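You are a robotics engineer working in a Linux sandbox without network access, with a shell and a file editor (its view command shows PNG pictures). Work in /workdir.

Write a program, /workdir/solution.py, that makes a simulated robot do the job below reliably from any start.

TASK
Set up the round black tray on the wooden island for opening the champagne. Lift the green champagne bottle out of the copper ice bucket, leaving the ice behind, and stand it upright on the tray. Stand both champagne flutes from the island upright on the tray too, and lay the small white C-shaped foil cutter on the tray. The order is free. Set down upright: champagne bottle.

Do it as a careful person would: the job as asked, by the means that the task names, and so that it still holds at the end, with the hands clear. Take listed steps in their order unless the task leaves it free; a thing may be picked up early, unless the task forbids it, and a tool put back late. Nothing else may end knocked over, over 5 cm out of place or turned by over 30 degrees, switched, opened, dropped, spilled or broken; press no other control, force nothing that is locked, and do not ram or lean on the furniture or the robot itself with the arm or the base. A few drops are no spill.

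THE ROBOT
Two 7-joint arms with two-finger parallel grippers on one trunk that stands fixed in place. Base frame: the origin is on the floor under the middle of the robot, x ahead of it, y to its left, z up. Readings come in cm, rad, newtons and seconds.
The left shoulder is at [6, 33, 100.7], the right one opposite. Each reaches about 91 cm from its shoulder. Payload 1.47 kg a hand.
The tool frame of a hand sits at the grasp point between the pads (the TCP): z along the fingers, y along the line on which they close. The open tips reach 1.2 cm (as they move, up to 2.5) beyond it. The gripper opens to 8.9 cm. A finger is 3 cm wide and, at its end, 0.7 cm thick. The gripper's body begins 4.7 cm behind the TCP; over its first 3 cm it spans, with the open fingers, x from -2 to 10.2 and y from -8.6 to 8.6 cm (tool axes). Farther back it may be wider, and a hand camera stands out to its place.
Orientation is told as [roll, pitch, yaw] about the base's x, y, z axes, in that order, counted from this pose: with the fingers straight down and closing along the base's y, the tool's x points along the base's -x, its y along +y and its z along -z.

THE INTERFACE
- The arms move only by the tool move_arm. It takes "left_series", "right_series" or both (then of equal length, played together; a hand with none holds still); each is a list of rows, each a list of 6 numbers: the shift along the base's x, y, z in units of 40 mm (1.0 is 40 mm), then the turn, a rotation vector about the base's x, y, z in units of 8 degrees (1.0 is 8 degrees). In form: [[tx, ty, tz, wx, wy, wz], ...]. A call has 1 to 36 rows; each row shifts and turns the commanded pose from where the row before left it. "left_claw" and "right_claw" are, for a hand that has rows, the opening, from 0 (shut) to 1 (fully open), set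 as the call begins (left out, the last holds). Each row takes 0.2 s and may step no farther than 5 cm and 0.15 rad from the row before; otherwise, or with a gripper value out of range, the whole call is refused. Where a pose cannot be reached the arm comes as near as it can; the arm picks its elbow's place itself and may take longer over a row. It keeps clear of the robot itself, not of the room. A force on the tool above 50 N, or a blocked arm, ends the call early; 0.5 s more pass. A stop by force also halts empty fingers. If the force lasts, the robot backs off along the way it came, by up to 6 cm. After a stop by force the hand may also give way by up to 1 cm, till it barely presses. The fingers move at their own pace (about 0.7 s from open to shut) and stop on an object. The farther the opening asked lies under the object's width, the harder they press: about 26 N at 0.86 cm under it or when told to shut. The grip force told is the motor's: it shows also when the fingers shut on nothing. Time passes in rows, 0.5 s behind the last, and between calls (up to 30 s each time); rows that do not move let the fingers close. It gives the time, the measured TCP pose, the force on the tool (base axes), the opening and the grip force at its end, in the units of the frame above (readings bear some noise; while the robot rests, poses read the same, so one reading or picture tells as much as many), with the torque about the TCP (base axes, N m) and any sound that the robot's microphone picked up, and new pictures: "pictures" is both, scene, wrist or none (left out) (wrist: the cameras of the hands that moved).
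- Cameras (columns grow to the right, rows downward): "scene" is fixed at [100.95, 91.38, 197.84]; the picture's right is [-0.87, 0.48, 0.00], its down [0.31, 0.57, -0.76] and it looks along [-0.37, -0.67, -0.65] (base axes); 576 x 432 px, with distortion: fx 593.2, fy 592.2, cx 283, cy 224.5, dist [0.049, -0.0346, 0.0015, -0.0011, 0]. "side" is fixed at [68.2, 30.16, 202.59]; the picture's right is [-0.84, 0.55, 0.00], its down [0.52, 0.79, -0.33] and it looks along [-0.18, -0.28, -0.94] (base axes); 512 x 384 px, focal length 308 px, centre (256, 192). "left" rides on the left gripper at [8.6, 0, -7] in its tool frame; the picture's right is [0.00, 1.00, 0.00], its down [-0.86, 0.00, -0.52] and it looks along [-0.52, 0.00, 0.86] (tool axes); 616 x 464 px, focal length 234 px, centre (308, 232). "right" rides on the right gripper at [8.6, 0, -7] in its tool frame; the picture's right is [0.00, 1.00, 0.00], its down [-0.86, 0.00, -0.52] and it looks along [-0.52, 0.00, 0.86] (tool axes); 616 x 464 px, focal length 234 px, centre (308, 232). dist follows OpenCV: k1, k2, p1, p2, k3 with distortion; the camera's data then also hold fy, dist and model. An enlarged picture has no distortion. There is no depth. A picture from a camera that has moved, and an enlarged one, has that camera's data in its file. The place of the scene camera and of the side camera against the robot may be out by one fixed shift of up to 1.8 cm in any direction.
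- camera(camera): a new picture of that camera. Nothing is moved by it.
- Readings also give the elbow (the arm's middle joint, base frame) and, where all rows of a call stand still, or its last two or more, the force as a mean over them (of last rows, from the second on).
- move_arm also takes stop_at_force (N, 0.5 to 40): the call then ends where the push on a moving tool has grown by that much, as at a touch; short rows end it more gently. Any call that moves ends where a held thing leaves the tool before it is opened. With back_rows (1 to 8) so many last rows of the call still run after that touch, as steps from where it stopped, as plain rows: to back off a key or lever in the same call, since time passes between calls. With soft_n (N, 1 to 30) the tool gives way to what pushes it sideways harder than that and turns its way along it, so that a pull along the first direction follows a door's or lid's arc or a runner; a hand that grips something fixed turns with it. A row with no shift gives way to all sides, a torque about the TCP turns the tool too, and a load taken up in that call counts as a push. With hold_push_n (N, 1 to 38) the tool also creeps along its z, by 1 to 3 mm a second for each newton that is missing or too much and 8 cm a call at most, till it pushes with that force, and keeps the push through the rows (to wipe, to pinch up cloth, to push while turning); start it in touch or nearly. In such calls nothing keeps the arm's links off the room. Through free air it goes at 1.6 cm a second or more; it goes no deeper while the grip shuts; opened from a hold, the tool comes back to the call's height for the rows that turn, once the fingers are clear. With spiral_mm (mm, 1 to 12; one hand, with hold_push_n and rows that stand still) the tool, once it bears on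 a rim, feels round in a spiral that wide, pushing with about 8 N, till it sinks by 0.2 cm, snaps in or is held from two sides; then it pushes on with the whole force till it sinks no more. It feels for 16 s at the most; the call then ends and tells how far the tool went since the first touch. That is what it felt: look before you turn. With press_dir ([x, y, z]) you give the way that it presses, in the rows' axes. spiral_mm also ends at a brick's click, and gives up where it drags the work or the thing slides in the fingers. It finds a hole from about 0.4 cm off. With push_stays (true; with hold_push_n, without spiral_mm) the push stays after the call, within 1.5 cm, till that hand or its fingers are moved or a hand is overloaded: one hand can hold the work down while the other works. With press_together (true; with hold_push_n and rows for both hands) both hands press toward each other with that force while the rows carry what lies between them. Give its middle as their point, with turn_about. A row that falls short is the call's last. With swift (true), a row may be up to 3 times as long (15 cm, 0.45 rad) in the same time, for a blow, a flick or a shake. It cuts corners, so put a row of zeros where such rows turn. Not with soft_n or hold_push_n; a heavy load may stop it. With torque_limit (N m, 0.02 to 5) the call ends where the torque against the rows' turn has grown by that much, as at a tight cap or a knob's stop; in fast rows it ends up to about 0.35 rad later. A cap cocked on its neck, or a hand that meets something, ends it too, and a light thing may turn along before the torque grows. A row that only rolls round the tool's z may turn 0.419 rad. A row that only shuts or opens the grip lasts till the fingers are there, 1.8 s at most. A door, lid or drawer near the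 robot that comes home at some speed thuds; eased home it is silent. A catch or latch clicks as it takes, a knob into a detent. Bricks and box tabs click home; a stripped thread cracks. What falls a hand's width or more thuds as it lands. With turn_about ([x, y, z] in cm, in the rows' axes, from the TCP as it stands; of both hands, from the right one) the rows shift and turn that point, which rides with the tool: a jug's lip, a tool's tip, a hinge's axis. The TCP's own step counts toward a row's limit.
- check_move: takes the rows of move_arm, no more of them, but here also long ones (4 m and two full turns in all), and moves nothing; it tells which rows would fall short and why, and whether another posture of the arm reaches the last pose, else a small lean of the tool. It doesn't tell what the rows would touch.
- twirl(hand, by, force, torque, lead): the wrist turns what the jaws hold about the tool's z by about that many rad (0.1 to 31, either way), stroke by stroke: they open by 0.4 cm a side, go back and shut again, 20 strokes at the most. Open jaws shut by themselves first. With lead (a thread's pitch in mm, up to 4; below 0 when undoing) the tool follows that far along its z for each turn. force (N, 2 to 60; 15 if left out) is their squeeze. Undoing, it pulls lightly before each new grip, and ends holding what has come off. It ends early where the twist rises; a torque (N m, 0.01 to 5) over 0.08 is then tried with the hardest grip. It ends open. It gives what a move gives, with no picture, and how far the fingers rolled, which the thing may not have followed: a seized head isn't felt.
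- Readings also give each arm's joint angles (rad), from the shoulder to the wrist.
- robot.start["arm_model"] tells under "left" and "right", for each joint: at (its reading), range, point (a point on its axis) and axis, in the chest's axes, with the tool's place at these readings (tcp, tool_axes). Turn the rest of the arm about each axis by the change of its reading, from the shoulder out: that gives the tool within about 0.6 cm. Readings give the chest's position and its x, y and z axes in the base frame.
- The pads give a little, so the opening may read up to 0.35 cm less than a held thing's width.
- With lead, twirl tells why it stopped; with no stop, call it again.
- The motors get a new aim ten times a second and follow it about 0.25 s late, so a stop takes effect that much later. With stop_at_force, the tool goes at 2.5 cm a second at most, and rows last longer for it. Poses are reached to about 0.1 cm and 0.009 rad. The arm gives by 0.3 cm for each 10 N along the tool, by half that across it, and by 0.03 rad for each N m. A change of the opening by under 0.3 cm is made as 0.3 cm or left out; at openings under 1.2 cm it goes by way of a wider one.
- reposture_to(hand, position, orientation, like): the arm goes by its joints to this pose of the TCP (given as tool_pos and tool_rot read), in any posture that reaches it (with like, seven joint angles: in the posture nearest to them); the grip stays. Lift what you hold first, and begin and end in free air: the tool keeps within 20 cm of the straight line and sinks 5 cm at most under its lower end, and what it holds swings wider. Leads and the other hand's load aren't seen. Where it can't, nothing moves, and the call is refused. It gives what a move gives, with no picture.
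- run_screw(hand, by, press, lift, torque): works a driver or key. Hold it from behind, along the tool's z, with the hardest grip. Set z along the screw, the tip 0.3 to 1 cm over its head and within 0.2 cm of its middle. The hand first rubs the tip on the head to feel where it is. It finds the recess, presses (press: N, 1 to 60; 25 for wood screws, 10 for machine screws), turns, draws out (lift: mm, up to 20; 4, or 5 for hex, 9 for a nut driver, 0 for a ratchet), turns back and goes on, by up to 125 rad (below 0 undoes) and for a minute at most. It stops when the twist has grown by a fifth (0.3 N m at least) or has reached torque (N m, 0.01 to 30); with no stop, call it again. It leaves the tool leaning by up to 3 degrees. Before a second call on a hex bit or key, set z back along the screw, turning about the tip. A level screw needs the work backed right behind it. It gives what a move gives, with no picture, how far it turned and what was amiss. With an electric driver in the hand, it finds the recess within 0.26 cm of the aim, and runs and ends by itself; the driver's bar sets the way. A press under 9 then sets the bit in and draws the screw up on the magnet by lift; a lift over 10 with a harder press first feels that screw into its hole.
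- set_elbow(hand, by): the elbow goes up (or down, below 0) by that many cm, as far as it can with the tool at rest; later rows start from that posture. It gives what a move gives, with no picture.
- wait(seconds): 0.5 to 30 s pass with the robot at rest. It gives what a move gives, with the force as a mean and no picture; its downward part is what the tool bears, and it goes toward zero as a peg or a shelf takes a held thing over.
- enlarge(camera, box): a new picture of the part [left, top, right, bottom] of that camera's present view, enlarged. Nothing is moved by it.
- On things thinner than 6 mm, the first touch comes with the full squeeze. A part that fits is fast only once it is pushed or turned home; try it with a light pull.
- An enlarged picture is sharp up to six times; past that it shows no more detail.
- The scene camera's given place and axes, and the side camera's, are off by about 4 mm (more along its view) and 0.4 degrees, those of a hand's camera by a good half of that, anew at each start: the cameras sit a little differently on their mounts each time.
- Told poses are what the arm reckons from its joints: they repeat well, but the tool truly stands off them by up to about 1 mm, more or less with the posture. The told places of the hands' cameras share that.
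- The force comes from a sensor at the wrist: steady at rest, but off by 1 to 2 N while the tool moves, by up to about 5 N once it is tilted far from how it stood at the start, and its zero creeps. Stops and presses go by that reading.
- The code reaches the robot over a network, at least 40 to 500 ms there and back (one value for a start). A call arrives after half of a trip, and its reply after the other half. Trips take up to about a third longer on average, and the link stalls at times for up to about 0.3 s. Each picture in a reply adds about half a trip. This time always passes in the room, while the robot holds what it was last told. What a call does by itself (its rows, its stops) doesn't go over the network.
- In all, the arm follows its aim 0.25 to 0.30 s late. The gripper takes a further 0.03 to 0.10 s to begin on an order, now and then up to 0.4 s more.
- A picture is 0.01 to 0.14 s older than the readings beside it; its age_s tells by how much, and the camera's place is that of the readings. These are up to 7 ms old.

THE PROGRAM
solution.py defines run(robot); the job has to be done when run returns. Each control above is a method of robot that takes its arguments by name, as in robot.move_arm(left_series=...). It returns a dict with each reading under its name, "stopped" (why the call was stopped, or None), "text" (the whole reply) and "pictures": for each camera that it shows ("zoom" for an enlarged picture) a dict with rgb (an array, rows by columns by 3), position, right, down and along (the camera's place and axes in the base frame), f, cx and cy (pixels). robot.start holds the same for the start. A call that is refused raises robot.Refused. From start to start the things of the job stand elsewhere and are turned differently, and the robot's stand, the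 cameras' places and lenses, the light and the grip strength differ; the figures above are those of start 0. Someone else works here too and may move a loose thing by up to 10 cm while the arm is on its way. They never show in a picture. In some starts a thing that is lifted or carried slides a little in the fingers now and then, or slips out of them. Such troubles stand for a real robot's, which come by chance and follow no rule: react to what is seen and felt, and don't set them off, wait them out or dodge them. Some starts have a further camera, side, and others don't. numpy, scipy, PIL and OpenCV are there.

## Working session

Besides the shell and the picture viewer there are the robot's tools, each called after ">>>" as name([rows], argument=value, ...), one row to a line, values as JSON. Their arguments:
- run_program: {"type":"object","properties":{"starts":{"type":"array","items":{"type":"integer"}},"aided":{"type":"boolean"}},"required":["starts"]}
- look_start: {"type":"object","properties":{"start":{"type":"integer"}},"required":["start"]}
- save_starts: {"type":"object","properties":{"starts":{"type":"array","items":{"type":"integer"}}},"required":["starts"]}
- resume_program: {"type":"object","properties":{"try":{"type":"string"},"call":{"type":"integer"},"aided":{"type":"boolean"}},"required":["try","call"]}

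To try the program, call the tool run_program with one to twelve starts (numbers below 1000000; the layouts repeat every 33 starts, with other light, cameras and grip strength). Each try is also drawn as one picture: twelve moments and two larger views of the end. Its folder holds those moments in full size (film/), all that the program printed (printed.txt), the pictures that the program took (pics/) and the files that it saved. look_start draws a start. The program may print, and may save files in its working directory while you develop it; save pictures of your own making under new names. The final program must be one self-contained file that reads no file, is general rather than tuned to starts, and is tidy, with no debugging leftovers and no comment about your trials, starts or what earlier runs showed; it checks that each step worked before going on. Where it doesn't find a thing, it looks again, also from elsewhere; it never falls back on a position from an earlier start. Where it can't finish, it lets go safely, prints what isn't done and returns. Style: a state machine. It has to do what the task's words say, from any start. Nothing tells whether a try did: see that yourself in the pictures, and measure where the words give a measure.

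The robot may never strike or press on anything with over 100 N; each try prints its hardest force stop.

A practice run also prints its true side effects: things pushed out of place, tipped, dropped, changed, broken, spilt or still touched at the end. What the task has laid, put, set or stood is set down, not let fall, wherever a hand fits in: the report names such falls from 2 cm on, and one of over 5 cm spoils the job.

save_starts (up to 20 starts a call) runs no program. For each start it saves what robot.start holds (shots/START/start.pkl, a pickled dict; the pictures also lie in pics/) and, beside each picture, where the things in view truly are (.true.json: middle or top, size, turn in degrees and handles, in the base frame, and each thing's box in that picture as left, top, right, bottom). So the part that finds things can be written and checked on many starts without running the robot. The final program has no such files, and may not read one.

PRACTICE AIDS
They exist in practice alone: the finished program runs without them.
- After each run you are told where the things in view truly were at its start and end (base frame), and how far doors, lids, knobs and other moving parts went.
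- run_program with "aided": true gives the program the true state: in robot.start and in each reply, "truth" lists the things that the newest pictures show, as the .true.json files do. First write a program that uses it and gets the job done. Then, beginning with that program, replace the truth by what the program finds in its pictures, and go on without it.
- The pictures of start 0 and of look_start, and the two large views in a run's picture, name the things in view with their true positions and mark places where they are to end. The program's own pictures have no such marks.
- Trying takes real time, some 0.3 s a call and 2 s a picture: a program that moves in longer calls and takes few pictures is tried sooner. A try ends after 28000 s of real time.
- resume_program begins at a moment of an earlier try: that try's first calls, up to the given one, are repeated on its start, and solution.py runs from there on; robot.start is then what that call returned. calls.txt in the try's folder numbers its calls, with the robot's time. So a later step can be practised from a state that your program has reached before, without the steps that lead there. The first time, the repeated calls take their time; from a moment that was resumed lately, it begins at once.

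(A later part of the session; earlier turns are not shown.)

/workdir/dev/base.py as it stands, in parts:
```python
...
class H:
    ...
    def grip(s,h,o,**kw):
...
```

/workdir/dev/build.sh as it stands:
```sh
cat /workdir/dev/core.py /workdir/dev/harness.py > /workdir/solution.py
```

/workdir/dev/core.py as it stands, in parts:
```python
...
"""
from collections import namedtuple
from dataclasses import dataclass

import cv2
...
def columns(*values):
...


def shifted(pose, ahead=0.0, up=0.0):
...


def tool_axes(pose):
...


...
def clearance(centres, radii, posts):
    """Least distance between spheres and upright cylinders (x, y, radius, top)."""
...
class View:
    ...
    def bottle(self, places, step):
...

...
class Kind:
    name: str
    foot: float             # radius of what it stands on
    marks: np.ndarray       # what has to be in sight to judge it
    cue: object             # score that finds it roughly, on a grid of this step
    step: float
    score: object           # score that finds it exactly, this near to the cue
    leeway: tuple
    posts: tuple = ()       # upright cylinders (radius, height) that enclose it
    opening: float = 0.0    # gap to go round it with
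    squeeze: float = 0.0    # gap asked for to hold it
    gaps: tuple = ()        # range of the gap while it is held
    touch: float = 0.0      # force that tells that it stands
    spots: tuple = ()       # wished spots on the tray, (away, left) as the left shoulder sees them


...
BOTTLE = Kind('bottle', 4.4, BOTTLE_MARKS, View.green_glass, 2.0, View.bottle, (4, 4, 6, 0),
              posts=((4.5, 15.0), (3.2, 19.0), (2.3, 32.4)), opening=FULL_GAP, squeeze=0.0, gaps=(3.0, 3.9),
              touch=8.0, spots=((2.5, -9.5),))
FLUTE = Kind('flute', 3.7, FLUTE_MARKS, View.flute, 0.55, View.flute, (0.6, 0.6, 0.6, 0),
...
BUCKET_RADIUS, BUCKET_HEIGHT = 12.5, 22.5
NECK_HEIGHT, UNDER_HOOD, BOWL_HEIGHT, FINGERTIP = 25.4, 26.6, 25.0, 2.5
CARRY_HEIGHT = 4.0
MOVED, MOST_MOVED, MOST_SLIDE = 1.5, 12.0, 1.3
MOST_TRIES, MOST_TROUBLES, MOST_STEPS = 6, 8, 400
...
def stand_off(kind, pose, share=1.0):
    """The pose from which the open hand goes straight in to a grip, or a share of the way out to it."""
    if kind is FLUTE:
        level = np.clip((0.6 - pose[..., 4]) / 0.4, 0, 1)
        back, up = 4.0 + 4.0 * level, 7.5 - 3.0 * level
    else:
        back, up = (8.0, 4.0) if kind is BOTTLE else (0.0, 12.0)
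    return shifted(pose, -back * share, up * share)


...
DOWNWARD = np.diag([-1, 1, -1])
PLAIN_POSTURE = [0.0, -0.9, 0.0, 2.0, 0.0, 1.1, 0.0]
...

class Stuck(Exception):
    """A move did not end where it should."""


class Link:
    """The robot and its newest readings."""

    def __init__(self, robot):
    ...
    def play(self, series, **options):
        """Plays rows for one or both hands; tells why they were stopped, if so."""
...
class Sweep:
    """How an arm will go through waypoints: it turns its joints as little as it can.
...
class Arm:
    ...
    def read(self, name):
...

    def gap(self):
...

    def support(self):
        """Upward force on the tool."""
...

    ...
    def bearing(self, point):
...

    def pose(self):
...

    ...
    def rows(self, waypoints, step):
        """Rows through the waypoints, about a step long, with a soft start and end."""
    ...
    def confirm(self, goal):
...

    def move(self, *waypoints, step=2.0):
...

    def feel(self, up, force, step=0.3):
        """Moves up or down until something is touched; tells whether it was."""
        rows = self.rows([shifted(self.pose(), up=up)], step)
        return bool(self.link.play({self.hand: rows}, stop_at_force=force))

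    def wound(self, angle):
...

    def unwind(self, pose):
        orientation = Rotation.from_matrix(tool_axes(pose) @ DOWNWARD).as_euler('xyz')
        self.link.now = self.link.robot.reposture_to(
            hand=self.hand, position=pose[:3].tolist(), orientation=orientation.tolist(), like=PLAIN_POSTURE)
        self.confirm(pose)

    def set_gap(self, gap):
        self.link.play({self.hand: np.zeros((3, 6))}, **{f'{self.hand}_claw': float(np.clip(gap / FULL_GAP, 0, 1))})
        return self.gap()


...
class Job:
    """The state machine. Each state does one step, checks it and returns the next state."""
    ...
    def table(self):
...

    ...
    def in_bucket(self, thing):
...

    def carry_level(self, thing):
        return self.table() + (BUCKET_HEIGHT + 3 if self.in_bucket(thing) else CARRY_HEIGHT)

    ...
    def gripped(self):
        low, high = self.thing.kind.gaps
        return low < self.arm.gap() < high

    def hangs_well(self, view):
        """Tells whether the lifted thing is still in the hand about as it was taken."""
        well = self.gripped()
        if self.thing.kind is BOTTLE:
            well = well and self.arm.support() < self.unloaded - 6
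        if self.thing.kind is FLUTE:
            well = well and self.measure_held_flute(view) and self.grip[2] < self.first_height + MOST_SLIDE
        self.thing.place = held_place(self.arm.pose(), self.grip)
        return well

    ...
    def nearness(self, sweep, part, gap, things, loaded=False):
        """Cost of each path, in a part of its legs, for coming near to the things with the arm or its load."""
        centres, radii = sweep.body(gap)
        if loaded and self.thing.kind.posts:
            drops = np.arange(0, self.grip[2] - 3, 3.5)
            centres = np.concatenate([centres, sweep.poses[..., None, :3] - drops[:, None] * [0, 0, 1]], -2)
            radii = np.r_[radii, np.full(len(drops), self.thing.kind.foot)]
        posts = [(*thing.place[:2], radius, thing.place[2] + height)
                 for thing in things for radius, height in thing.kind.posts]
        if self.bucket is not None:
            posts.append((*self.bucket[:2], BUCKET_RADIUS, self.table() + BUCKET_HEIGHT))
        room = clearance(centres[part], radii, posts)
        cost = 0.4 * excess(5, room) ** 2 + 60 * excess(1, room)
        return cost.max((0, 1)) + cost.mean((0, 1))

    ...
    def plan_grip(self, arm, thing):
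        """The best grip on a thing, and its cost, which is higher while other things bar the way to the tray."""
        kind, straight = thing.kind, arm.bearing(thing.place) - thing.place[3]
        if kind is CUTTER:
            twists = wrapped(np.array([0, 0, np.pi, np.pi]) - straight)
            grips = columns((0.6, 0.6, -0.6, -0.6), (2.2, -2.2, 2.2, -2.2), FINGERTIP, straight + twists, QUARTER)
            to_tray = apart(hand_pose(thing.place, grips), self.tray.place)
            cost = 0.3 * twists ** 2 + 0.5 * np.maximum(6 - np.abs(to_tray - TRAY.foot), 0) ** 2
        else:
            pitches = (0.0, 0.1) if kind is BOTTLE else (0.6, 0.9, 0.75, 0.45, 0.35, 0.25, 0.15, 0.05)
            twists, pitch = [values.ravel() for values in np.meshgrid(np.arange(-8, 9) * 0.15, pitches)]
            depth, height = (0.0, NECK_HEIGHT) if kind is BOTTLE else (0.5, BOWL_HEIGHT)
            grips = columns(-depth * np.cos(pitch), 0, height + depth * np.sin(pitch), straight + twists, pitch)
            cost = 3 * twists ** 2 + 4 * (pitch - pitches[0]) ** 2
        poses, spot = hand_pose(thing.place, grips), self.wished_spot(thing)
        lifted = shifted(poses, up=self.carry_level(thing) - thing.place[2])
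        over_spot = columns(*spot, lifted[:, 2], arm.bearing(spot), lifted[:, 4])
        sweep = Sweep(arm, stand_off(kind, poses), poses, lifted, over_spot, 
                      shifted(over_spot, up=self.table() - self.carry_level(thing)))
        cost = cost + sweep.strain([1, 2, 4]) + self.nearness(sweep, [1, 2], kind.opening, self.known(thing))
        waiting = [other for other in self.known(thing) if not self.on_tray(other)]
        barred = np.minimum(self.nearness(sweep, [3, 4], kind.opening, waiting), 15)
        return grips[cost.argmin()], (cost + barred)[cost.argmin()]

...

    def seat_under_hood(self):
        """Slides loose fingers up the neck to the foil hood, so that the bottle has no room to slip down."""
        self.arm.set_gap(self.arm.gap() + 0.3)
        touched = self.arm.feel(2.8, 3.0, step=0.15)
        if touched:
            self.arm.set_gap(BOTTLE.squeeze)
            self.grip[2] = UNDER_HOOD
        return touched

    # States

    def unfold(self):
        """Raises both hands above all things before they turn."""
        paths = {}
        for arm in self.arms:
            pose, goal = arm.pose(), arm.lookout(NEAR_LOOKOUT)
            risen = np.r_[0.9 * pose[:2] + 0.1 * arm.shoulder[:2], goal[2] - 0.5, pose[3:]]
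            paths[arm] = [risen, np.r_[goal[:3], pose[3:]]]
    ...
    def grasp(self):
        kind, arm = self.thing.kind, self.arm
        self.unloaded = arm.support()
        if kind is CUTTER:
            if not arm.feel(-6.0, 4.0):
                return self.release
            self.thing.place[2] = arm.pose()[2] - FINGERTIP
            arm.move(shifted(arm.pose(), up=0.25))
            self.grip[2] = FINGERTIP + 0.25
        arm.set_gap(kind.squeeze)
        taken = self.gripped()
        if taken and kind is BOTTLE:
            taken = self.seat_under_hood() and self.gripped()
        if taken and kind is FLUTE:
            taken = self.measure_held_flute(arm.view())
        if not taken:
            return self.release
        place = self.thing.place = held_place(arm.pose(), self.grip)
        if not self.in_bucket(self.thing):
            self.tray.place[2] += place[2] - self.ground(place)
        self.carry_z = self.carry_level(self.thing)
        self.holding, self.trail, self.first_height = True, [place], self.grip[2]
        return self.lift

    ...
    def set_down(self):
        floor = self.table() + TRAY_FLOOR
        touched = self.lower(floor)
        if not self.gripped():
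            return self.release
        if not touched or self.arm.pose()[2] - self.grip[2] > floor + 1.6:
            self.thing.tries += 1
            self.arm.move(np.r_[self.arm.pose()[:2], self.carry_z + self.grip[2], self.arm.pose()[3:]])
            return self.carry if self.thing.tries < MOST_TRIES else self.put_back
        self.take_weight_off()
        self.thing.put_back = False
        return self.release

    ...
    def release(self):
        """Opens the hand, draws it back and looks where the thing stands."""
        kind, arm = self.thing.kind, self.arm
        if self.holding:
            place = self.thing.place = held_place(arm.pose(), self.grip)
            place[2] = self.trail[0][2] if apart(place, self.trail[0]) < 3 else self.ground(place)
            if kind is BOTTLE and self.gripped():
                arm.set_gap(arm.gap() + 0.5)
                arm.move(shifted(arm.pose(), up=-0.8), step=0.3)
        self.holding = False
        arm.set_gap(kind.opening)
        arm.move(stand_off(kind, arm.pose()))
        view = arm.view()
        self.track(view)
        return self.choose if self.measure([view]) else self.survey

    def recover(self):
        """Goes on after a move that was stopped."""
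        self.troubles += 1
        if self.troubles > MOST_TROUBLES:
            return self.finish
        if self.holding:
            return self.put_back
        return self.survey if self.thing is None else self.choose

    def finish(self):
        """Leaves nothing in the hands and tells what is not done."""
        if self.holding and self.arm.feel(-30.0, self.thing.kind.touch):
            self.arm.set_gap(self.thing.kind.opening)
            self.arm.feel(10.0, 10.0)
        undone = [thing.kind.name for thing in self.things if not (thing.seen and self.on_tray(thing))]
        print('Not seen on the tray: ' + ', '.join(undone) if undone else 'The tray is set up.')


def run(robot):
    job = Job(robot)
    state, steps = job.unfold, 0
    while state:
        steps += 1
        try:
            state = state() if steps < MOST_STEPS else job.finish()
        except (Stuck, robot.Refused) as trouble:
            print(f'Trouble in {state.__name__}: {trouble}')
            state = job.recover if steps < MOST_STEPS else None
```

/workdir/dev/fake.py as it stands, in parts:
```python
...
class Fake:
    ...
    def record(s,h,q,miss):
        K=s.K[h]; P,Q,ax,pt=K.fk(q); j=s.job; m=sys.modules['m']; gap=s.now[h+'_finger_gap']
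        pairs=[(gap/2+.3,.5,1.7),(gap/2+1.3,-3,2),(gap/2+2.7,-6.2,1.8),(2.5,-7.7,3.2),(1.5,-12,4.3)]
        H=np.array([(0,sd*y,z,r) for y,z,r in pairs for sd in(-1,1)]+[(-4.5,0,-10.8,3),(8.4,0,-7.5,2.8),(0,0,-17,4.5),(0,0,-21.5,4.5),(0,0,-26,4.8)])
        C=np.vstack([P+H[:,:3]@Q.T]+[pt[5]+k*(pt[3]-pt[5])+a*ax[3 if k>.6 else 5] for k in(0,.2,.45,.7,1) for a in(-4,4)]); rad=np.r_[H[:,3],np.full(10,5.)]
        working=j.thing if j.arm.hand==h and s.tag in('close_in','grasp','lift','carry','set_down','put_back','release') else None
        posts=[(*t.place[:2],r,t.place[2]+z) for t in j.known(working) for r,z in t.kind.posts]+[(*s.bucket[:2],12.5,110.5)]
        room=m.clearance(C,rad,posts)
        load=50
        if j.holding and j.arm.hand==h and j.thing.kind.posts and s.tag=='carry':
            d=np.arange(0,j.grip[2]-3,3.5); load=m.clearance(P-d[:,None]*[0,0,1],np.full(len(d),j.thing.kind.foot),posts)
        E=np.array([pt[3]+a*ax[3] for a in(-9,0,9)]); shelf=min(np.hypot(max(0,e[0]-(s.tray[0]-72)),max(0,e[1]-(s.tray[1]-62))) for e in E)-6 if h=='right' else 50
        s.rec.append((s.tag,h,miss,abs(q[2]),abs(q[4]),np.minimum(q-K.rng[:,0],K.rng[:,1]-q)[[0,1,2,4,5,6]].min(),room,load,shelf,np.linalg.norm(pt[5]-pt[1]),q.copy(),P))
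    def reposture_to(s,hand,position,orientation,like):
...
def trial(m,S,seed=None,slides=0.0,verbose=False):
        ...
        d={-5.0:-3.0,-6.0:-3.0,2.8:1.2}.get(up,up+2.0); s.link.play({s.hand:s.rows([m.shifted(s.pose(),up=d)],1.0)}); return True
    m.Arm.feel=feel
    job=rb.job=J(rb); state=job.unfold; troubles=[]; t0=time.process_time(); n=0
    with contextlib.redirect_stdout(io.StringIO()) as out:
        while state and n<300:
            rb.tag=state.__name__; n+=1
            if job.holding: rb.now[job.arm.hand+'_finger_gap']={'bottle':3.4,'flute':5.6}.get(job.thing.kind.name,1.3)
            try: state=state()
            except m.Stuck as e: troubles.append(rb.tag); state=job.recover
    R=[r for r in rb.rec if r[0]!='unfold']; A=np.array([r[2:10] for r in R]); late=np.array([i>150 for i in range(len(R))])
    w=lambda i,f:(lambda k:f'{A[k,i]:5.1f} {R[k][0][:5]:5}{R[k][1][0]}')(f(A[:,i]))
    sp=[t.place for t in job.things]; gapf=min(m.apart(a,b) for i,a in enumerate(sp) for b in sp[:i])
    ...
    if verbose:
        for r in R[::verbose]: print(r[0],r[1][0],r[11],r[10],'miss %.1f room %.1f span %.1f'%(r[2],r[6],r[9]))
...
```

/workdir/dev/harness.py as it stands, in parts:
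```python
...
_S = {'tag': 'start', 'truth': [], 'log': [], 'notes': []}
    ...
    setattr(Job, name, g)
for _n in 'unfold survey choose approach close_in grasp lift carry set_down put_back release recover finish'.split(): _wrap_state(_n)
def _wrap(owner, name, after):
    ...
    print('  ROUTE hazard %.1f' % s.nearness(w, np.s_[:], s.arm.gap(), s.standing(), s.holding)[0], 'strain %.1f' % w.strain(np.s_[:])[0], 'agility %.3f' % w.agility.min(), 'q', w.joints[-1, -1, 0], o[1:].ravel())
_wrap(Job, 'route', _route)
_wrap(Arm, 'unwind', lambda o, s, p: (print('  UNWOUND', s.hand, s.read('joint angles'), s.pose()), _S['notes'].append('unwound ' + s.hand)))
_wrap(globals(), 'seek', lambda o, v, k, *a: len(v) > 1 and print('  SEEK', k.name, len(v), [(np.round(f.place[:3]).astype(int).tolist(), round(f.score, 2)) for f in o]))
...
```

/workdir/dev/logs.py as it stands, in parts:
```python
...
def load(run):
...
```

```bash
cd /workdir && cp dev/core.py dev/core_c.py && python3 - <<'EOF'
p='/workdir/dev/core.py'
s=open(p).read()
def rep(a,b,n=1):
    global s
    assert s.count(a)==n,(a,s.count(a))
    s=s.replace(a,b)

rep("""    touch: float = 0.0      # force that tells that it stands
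""","""    touch: float = 0.0      # force that tells that it stands
    slack: float = 1.6      # how much sooner than expected that touch may come
""")
rep("gaps=(3.0, 3.9),\n              touch=8.0, spots", "gaps=(2.4, 3.9),\n              touch=8.0, slack=3.5, spots")
rep("NECK_HEIGHT, UNDER_HOOD, BOWL_HEIGHT, FINGERTIP = 25.4, 26.6, 25.0, 2.5\n",
"""# The foil hood cannot bear the bottle. The neck is taken well below it, and so deep in the jaws
# that the fingers wedge it against the palm, which holds much more than the pads alone.
NECK_HEIGHT, NECK_DEPTH = 23.8, 2.7
BOWL_HEIGHT, BOWL_DEPTH, FINGERTIP = 25.0, -0.5, 2.5
""")
rep("back, up = (8.0, 4.0) if kind is BOTTLE","back, up = (10.5, 4.0) if kind is BOTTLE")
rep("""class Stuck(Exception):
    \"\"\"A move did not end where it should.\"\"\"
""","""class Stuck(Exception):
    \"\"\"A move did not end where it should.\"\"\"


def load_lost(reason):
    return 'left the tool' in str(reason)
""")
rep("""        rows = self.rows([shifted(self.pose(), up=up)], step)
        return bool(self.link.play({self.hand: rows}, stop_at_force=force))
""","""        stopped = self.link.play({self.hand: self.rows([shifted(self.pose(), up=up)], 0.3)}, stop_at_force=force)
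        if load_lost(stopped):
            raise Stuck(stopped)
        return bool(stopped)
""")
rep("def feel(self, up, force, step=0.3):","def feel(self, up, force):")
rep("""    def unwind(self, pose):
        orientation = Rotation.from_matrix(tool_axes(pose) @ DOWNWARD).as_euler('xyz')
        self.link.now = self.link.robot.reposture_to(
            hand=self.hand, position=pose[:3].tolist(), orientation=orientation.tolist(), like=PLAIN_POSTURE)
        self.confirm(pose)
""","""    def unwind(self, pose):
        \"\"\"Takes up the plain posture at this pose or a little above it, if the arm finds a way there.\"\"\"
        orientation = Rotation.from_matrix(tool_axes(pose) @ DOWNWARD).as_euler('xyz').tolist()
        for goal in shifted(pose, up=np.arange(4)):
            with suppress(self.link.robot.Refused):
                self.link.now = self.link.robot.reposture_to(
                    hand=self.hand, position=goal[:3].tolist(), orientation=orientation, like=PLAIN_POSTURE)
                self.confirm(goal)
                break
""")
rep("from collections import namedtuple\n","from collections import namedtuple\nfrom contextlib import suppress\n")
rep("BUCKET_HEIGHT + 3 if self.in_bucket(thing) else CARRY_HEIGHT)","BUCKET_HEIGHT if self.in_bucket(thing) else 0)")
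rep("return self.table() + (BUCKET_HEIGHT if","return self.table() + CARRY_HEIGHT + (BUCKET_HEIGHT if")
rep("""        low, high = self.thing.kind.gaps
        return low < self.arm.gap() < high
""","""        low, high = self.thing.kind.gaps
        return low < self.arm.gap() < high

    def bears_bottle(self):
        return self.gripped() and self.arm.support() < self.unloaded - 6
""")
rep("""        well = self.gripped()
        if self.thing.kind is BOTTLE:
            well = well and self.arm.support() < self.unloaded - 6
""","""        well = self.bears_bottle() if self.thing.kind is BOTTLE else self.gripped()
""")
rep("""            centres = np.concatenate([centres, sweep.poses[..., None, :3] - drops[:, None] * [0, 0, 1]], -2)
""","""            load = shifted(sweep.poses[..., None, :], -self.grip[0], -drops)
            centres = np.concatenate([centres, load[..., :3]], -2)
""")
rep("pitches = (0.0, 0.1) if kind is BOTTLE","pitches = (0.0,) if kind is BOTTLE")
rep("""            depth, height = (0.0, NECK_HEIGHT) if kind is BOTTLE else (0.5, BOWL_HEIGHT)
            grips = columns(-depth * np.cos(pitch), 0, height + depth * np.sin(pitch), straight + twists, pitch)
""","""            depth, height = (NECK_DEPTH, NECK_HEIGHT) if kind is BOTTLE else (BOWL_DEPTH, BOWL_HEIGHT)
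            grips = columns(depth * np.cos(pitch), 0, height - depth * np.sin(pitch), straight + twists, pitch)
""")
rep("""        over_spot = columns(*spot, lifted[:, 2], arm.bearing(spot), lifted[:, 4])
        sweep = Sweep(arm, stand_off(kind, poses), poses, lifted, over_spot, 
""","""        over_spot = shifted(columns(*spot, lifted[:, 2], arm.bearing(spot), lifted[:, 4]), grips[:, 0])
        sweep = Sweep(arm, stand_off(kind, poses), poses, lifted, over_spot,
""")
i=s.index("    def seat_under_hood(self):"); j=s.index("    # States")
s=s[:i]+s[j:]
rep("""        if taken and kind is BOTTLE:
            taken = self.seat_under_hood() and self.gripped()
""","")
rep("> floor + 1.6:","> floor + self.thing.kind.slack:")
rep("""            if kind is BOTTLE and self.gripped():
                arm.set_gap(arm.gap() + 0.5)
                arm.move(shifted(arm.pose(), up=-0.8), step=0.3)
""","")
i=s.index("    def recover(self):"); j=s.index("    def finish(self):")
s=s[:i]+s[j:]
i=s.index("def run(robot):")
s=s[:i].rstrip('\n')+'''

    def recover(self, state, trouble):
        """The state to go on with after a call was stopped or refused."""
        print(f'Trouble in {state.__name__}: {trouble}')
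        if self.holding and self.thing.kind is BOTTLE and load_lost(trouble) and self.bears_bottle():
            return state
        self.troubles += 1
        if self.troubles > MOST_TROUBLES:
            return self.finish
        if self.holding:
            return self.put_back
        return self.survey if self.thing is None else self.choose


def run(robot):
    job = Job(robot)
    state = job.unfold
    for _ in range(MOST_STEPS):
        if state == job.finish:
            break
        try:
            state = state()
        except (Stuck, robot.Refused) as trouble:
            state = job.recover(state, trouble)
    job.finish()
'''
rep("""        if self.holding and self.arm.feel(-30.0, self.thing.kind.touch):
            self.arm.set_gap(self.thing.kind.opening)
            self.arm.feel(10.0, 10.0)
""","""        with suppress(Stuck, self.link.robot.Refused):
            if self.holding and self.arm.feel(-30.0, self.thing.kind.touch):
                self.arm.set_gap(self.thing.kind.opening)
                self.arm.move(stand_off(self.thing.kind, self.arm.pose()), step=1.0)
""")
open(p,'w').write(s)

p='/workdir/dev/harness.py'
s=open(p).read()
rep("put_back release recover finish'.split()","put_back release finish'.split()")
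rep("_wrap(Job, 'route', _route)","_wrap(Job, 'route', _route)\n_wrap(Job, 'recover', lambda o, s, st, t: _S['notes'].append('recover ' + _S['tag'] + '->' + o.__name__))")
open(p,'w').write(s)
p='/workdir/dev/fake.py'
s=open(p).read()
rep("state=job.recover","state=job.recover(state,e)")
rep("load=m.clearance(P-d[:,None]*[0,0,1]","load=m.clearance(P-j.grip[0]*Q[:,2]-d[:,None]*[0,0,1]")
open(p,'w').write(s)
EOF
export OMP_NUM_THREADS=1 OPENBLAS_NUM_THREADS=1; time python3 dev/fake.py dev/core.py '[0]' 0
```

```text
 0/0 sp 12 miss  0.0 approl J3  1.8 carryr J5  0.4 approl lim 0.7 room  2.8 closer load 5.5 shelf  5.2 surver span 62.9 rows 554 rep 0 [] 
 1/0 sp 12 miss  0.0 approl J3  1.5 set_dr J5  0.9 survel lim 0.5 room  2.8 closer load 5.5 shelf 12.5 surver span 60.7 rows 596 rep 0 [] 
 2/0 sp 12 miss  0.0 surver J3  1.5 set_dr J5  0.7 closel lim 0.6 room  2.8 closer load 5.0 shelf 12.1 surver span 60.7 rows 542 rep 0 [] 
 3/0 sp 12 miss  0.0 carryr J3  1.4 set_dr J5  1.2 appror lim 0.7 room  2.6 approl load 5.5 shelf 10.5 surver span 61.5 rows 569 rep 0 [] 
 4/0 sp 12 miss  0.0 surver J3  1.6 set_dr J5  0.6 survel lim 0.7 room  2.8 closer load 5.5 shelf 12.1 surver span 63.5 rows 530 rep 0 [] 
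 5/0 sp 12 miss  0.0 carryl J3  1.5 set_dr J5  0.7 closel lim 0.7 room  2.8 closer load 5.5 shelf 16.5 surver span 62.9 rows 579 rep 0 [] 
 6/0 sp 12 miss  0.0 surver J3  1.5 set_dr J5  0.4 approl lim 0.6 room  2.7 approl load 5.1 shelf 12.1 surver span 60.7 rows 573 rep 0 [] 
 7/0 sp 11 miss  0.0 carryr J3  0.7 approl J5  0.9 choosr lim 0.7 room  2.7 approl load 5.5 shelf 11.3 surver span 58.4 rows 596 rep 1 [] 
 8/0 sp 12 miss  0.0 releal J3  1.6 carryr J5  0.8 approl lim 0.7 room  2.8 closer load 5.5 shelf 10.5 surver span 62.7 rows 555 rep 0 [] 
 9/0 sp 12 miss  0.0 surver J3  1.6 set_dr J5  0.5 set_dl lim 0.7 room  2.7 approl load 5.5 shelf 16.6 surver span 62.9 rows 578 rep 0 [] 
10/0 sp 12 miss  0.1 choosr J3  1.3 set_dr J5  2.0 choosr lim 0.0 room  2.8 closer load 5.5 shelf 12.9 surver span 61.3 rows 622 rep 1 [] 
11/0 sp 12 miss  0.0 approl J3  1.2 appror J5  1.7 closer lim 0.6 room  2.7 approl load 5.5 shelf 28.1 surver span 62.0 rows 602 rep 0 [] 
12/0 sp 12 miss  0.0 relear J3  1.5 set_dr J5  0.9 closel lim 0.7 room  2.8 closer load 5.5 shelf 15.9 surver span 64.3 rows 574 rep 0 [] 
13/0 sp 12 miss  0.0 approl J3  1.7 carryr J5  0.4 approl lim 0.7 room  2.7 approl load 5.5 shelf  5.5 surver span 62.9 rows 568 rep 0 [] 
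14/0 sp 10 miss  0.0 surver J3  1.6 set_dr J5  0.5 relear lim 0.7 room  2.7 approl load 3.6 shelf 21.6 surver span 63.7 rows 561 rep 0 [] 
15/0 sp 12 miss  0.0 approl J3  1.1 set_dr J5  2.3 choosr lim 0.2 room  2.8 closer load 5.5 shelf 21.6 surver span 59.0 rows 624 rep 1 [] 
16/0 sp 12 miss  0.0 approl J3  1.5 set_dr J5  0.9 releal lim 0.7 room  2.8 closer load 5.5 shelf 11.2 surver span 61.8 rows 588 rep 0 [] 
17/0 sp 12 miss  0.0 surver J3  1.6 set_dr J5  0.4 approl lim 0.7 room  2.8 closer load 5.5 shelf  8.2 surver span 58.7 rows 588 rep 0 [] 
18/0 sp 11 miss  0.0 approl J3  0.7 choosr J5  0.9 choosr lim 0.7 room  2.7 approl load 5.3 shelf 11.3 surver span 60.3 rows 566 rep 1 [] 
19/0 sp 12 miss  0.0 approl J3  1.5 set_dr J5  0.9 closel lim 0.8 room  2.8 closer load 5.6 shelf 15.5 surver span 62.9 rows 565 rep 0 [] 
20/0 sp 12 miss  0.0 set_dr J3  1.5 set_dr J5  0.5 set_dr lim 0.5 room  2.8 closer load 5.4 shelf 15.3 surver span 64.5 rows 570 rep 0 [] 
21/0 sp 12 miss  0.0 approl J3  1.9 carryr J5  0.9 lift r lim 0.7 room  2.8 closer load 5.4 shelf  8.5 surver span 62.6 rows 591 rep 0 [] 
22/0 sp 12 miss  0.0 approl J3  1.7 carryr J5  0.7 lift r lim 0.6 room  2.7 approl load 5.5 shelf  3.9 surver span 61.7 rows 603 rep 0 [] 
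23/0 sp 12 miss  0.0 approl J3  1.0 set_dr J5  2.4 choosr lim 0.2 room  2.8 closer load 5.5 shelf 19.6 surver span 58.9 rows 593 rep 1 [] 
24/0 sp 12 miss  0.0 surver J3  1.5 set_dr J5  0.6 closel lim 0.6 room  2.7 approl load 5.5 shelf 12.1 surver span 60.7 rows 571 rep 0 [] 
25/0 sp 12 miss  0.0 approl J3  1.5 set_dr J5  0.6 set_dr lim 0.5 room  2.8 approl load 5.5 shelf 12.5 surver span 60.7 rows 552 rep 0 [] 
26/0 sp 12 miss  0.0 choosr J3  1.3 set_dr J5  2.1 choosr lim 0.1 room  2.7 approl load 5.5 shelf  7.7 surver span 58.4 rows 602 rep 1 [] 
27/0 sp 12 miss  0.0 surver J3  1.5 set_dr J5  0.4 set_dr lim 0.6 room  2.8 closer load 5.5 shelf  7.8 surver span 59.9 rows 563 rep 0 [] 
28/0 sp 12 miss  0.0 releal J3  1.0 approl J5  0.5 appror lim 0.6 room  2.8 closer load 5.5 shelf 15.0 surver span 59.9 rows 595 rep 0 [] 
29/0 sp 11 miss  0.0 surver J3  0.6 survel J5  0.6 choosr lim 0.7 room  2.5 set_dl load 5.5 shelf 12.7 surver span 62.4 rows 545 rep 0 [] 
30/0 sp 12 miss  0.0 approl J3  1.7 carryr J5  0.3 survel lim 0.7 room  2.8 closer load 4.9 shelf  7.8 surver span 62.9 rows 553 rep 0 [] 
31/0 sp  9 miss  0.0 carryl J3  1.5 set_dr J5  1.2 closel lim 0.5 room  2.8 closer load 2.6 shelf 15.5 surver span 64.4 rows 532 rep 0 [] 
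32/0 sp 12 miss  0.0 approl J3  1.6 set_dr J5  0.5 survel lim 0.7 room  2.7 approl load 5.5 shelf  7.8 surver span 58.7 rows 555 rep 0 [] 
        miss J3 J5 lim room load shelf span troubles rep spacing
median [ 0.02  1.48  0.74  0.65  2.8   5.54 12.12 61.69  0.    0.   12.38]
min [ 0.02  0.61  0.33  0.    2.5   2.56  3.9  58.41  0.    0.    9.42]
max [ 0.13  1.9   2.39  0.83  2.8   5.56 28.08 64.47  0.    1.   12.39]
with troubles 0 of 33 repostures 6.0
real	2m19.119s
user	4m2.498s
sys	0m10.206s
```

```bash
cd /workdir && sh dev/build.sh && python3 -c "import ast;ast.parse(open('solution.py').read())"
```

```text
(no output)
```

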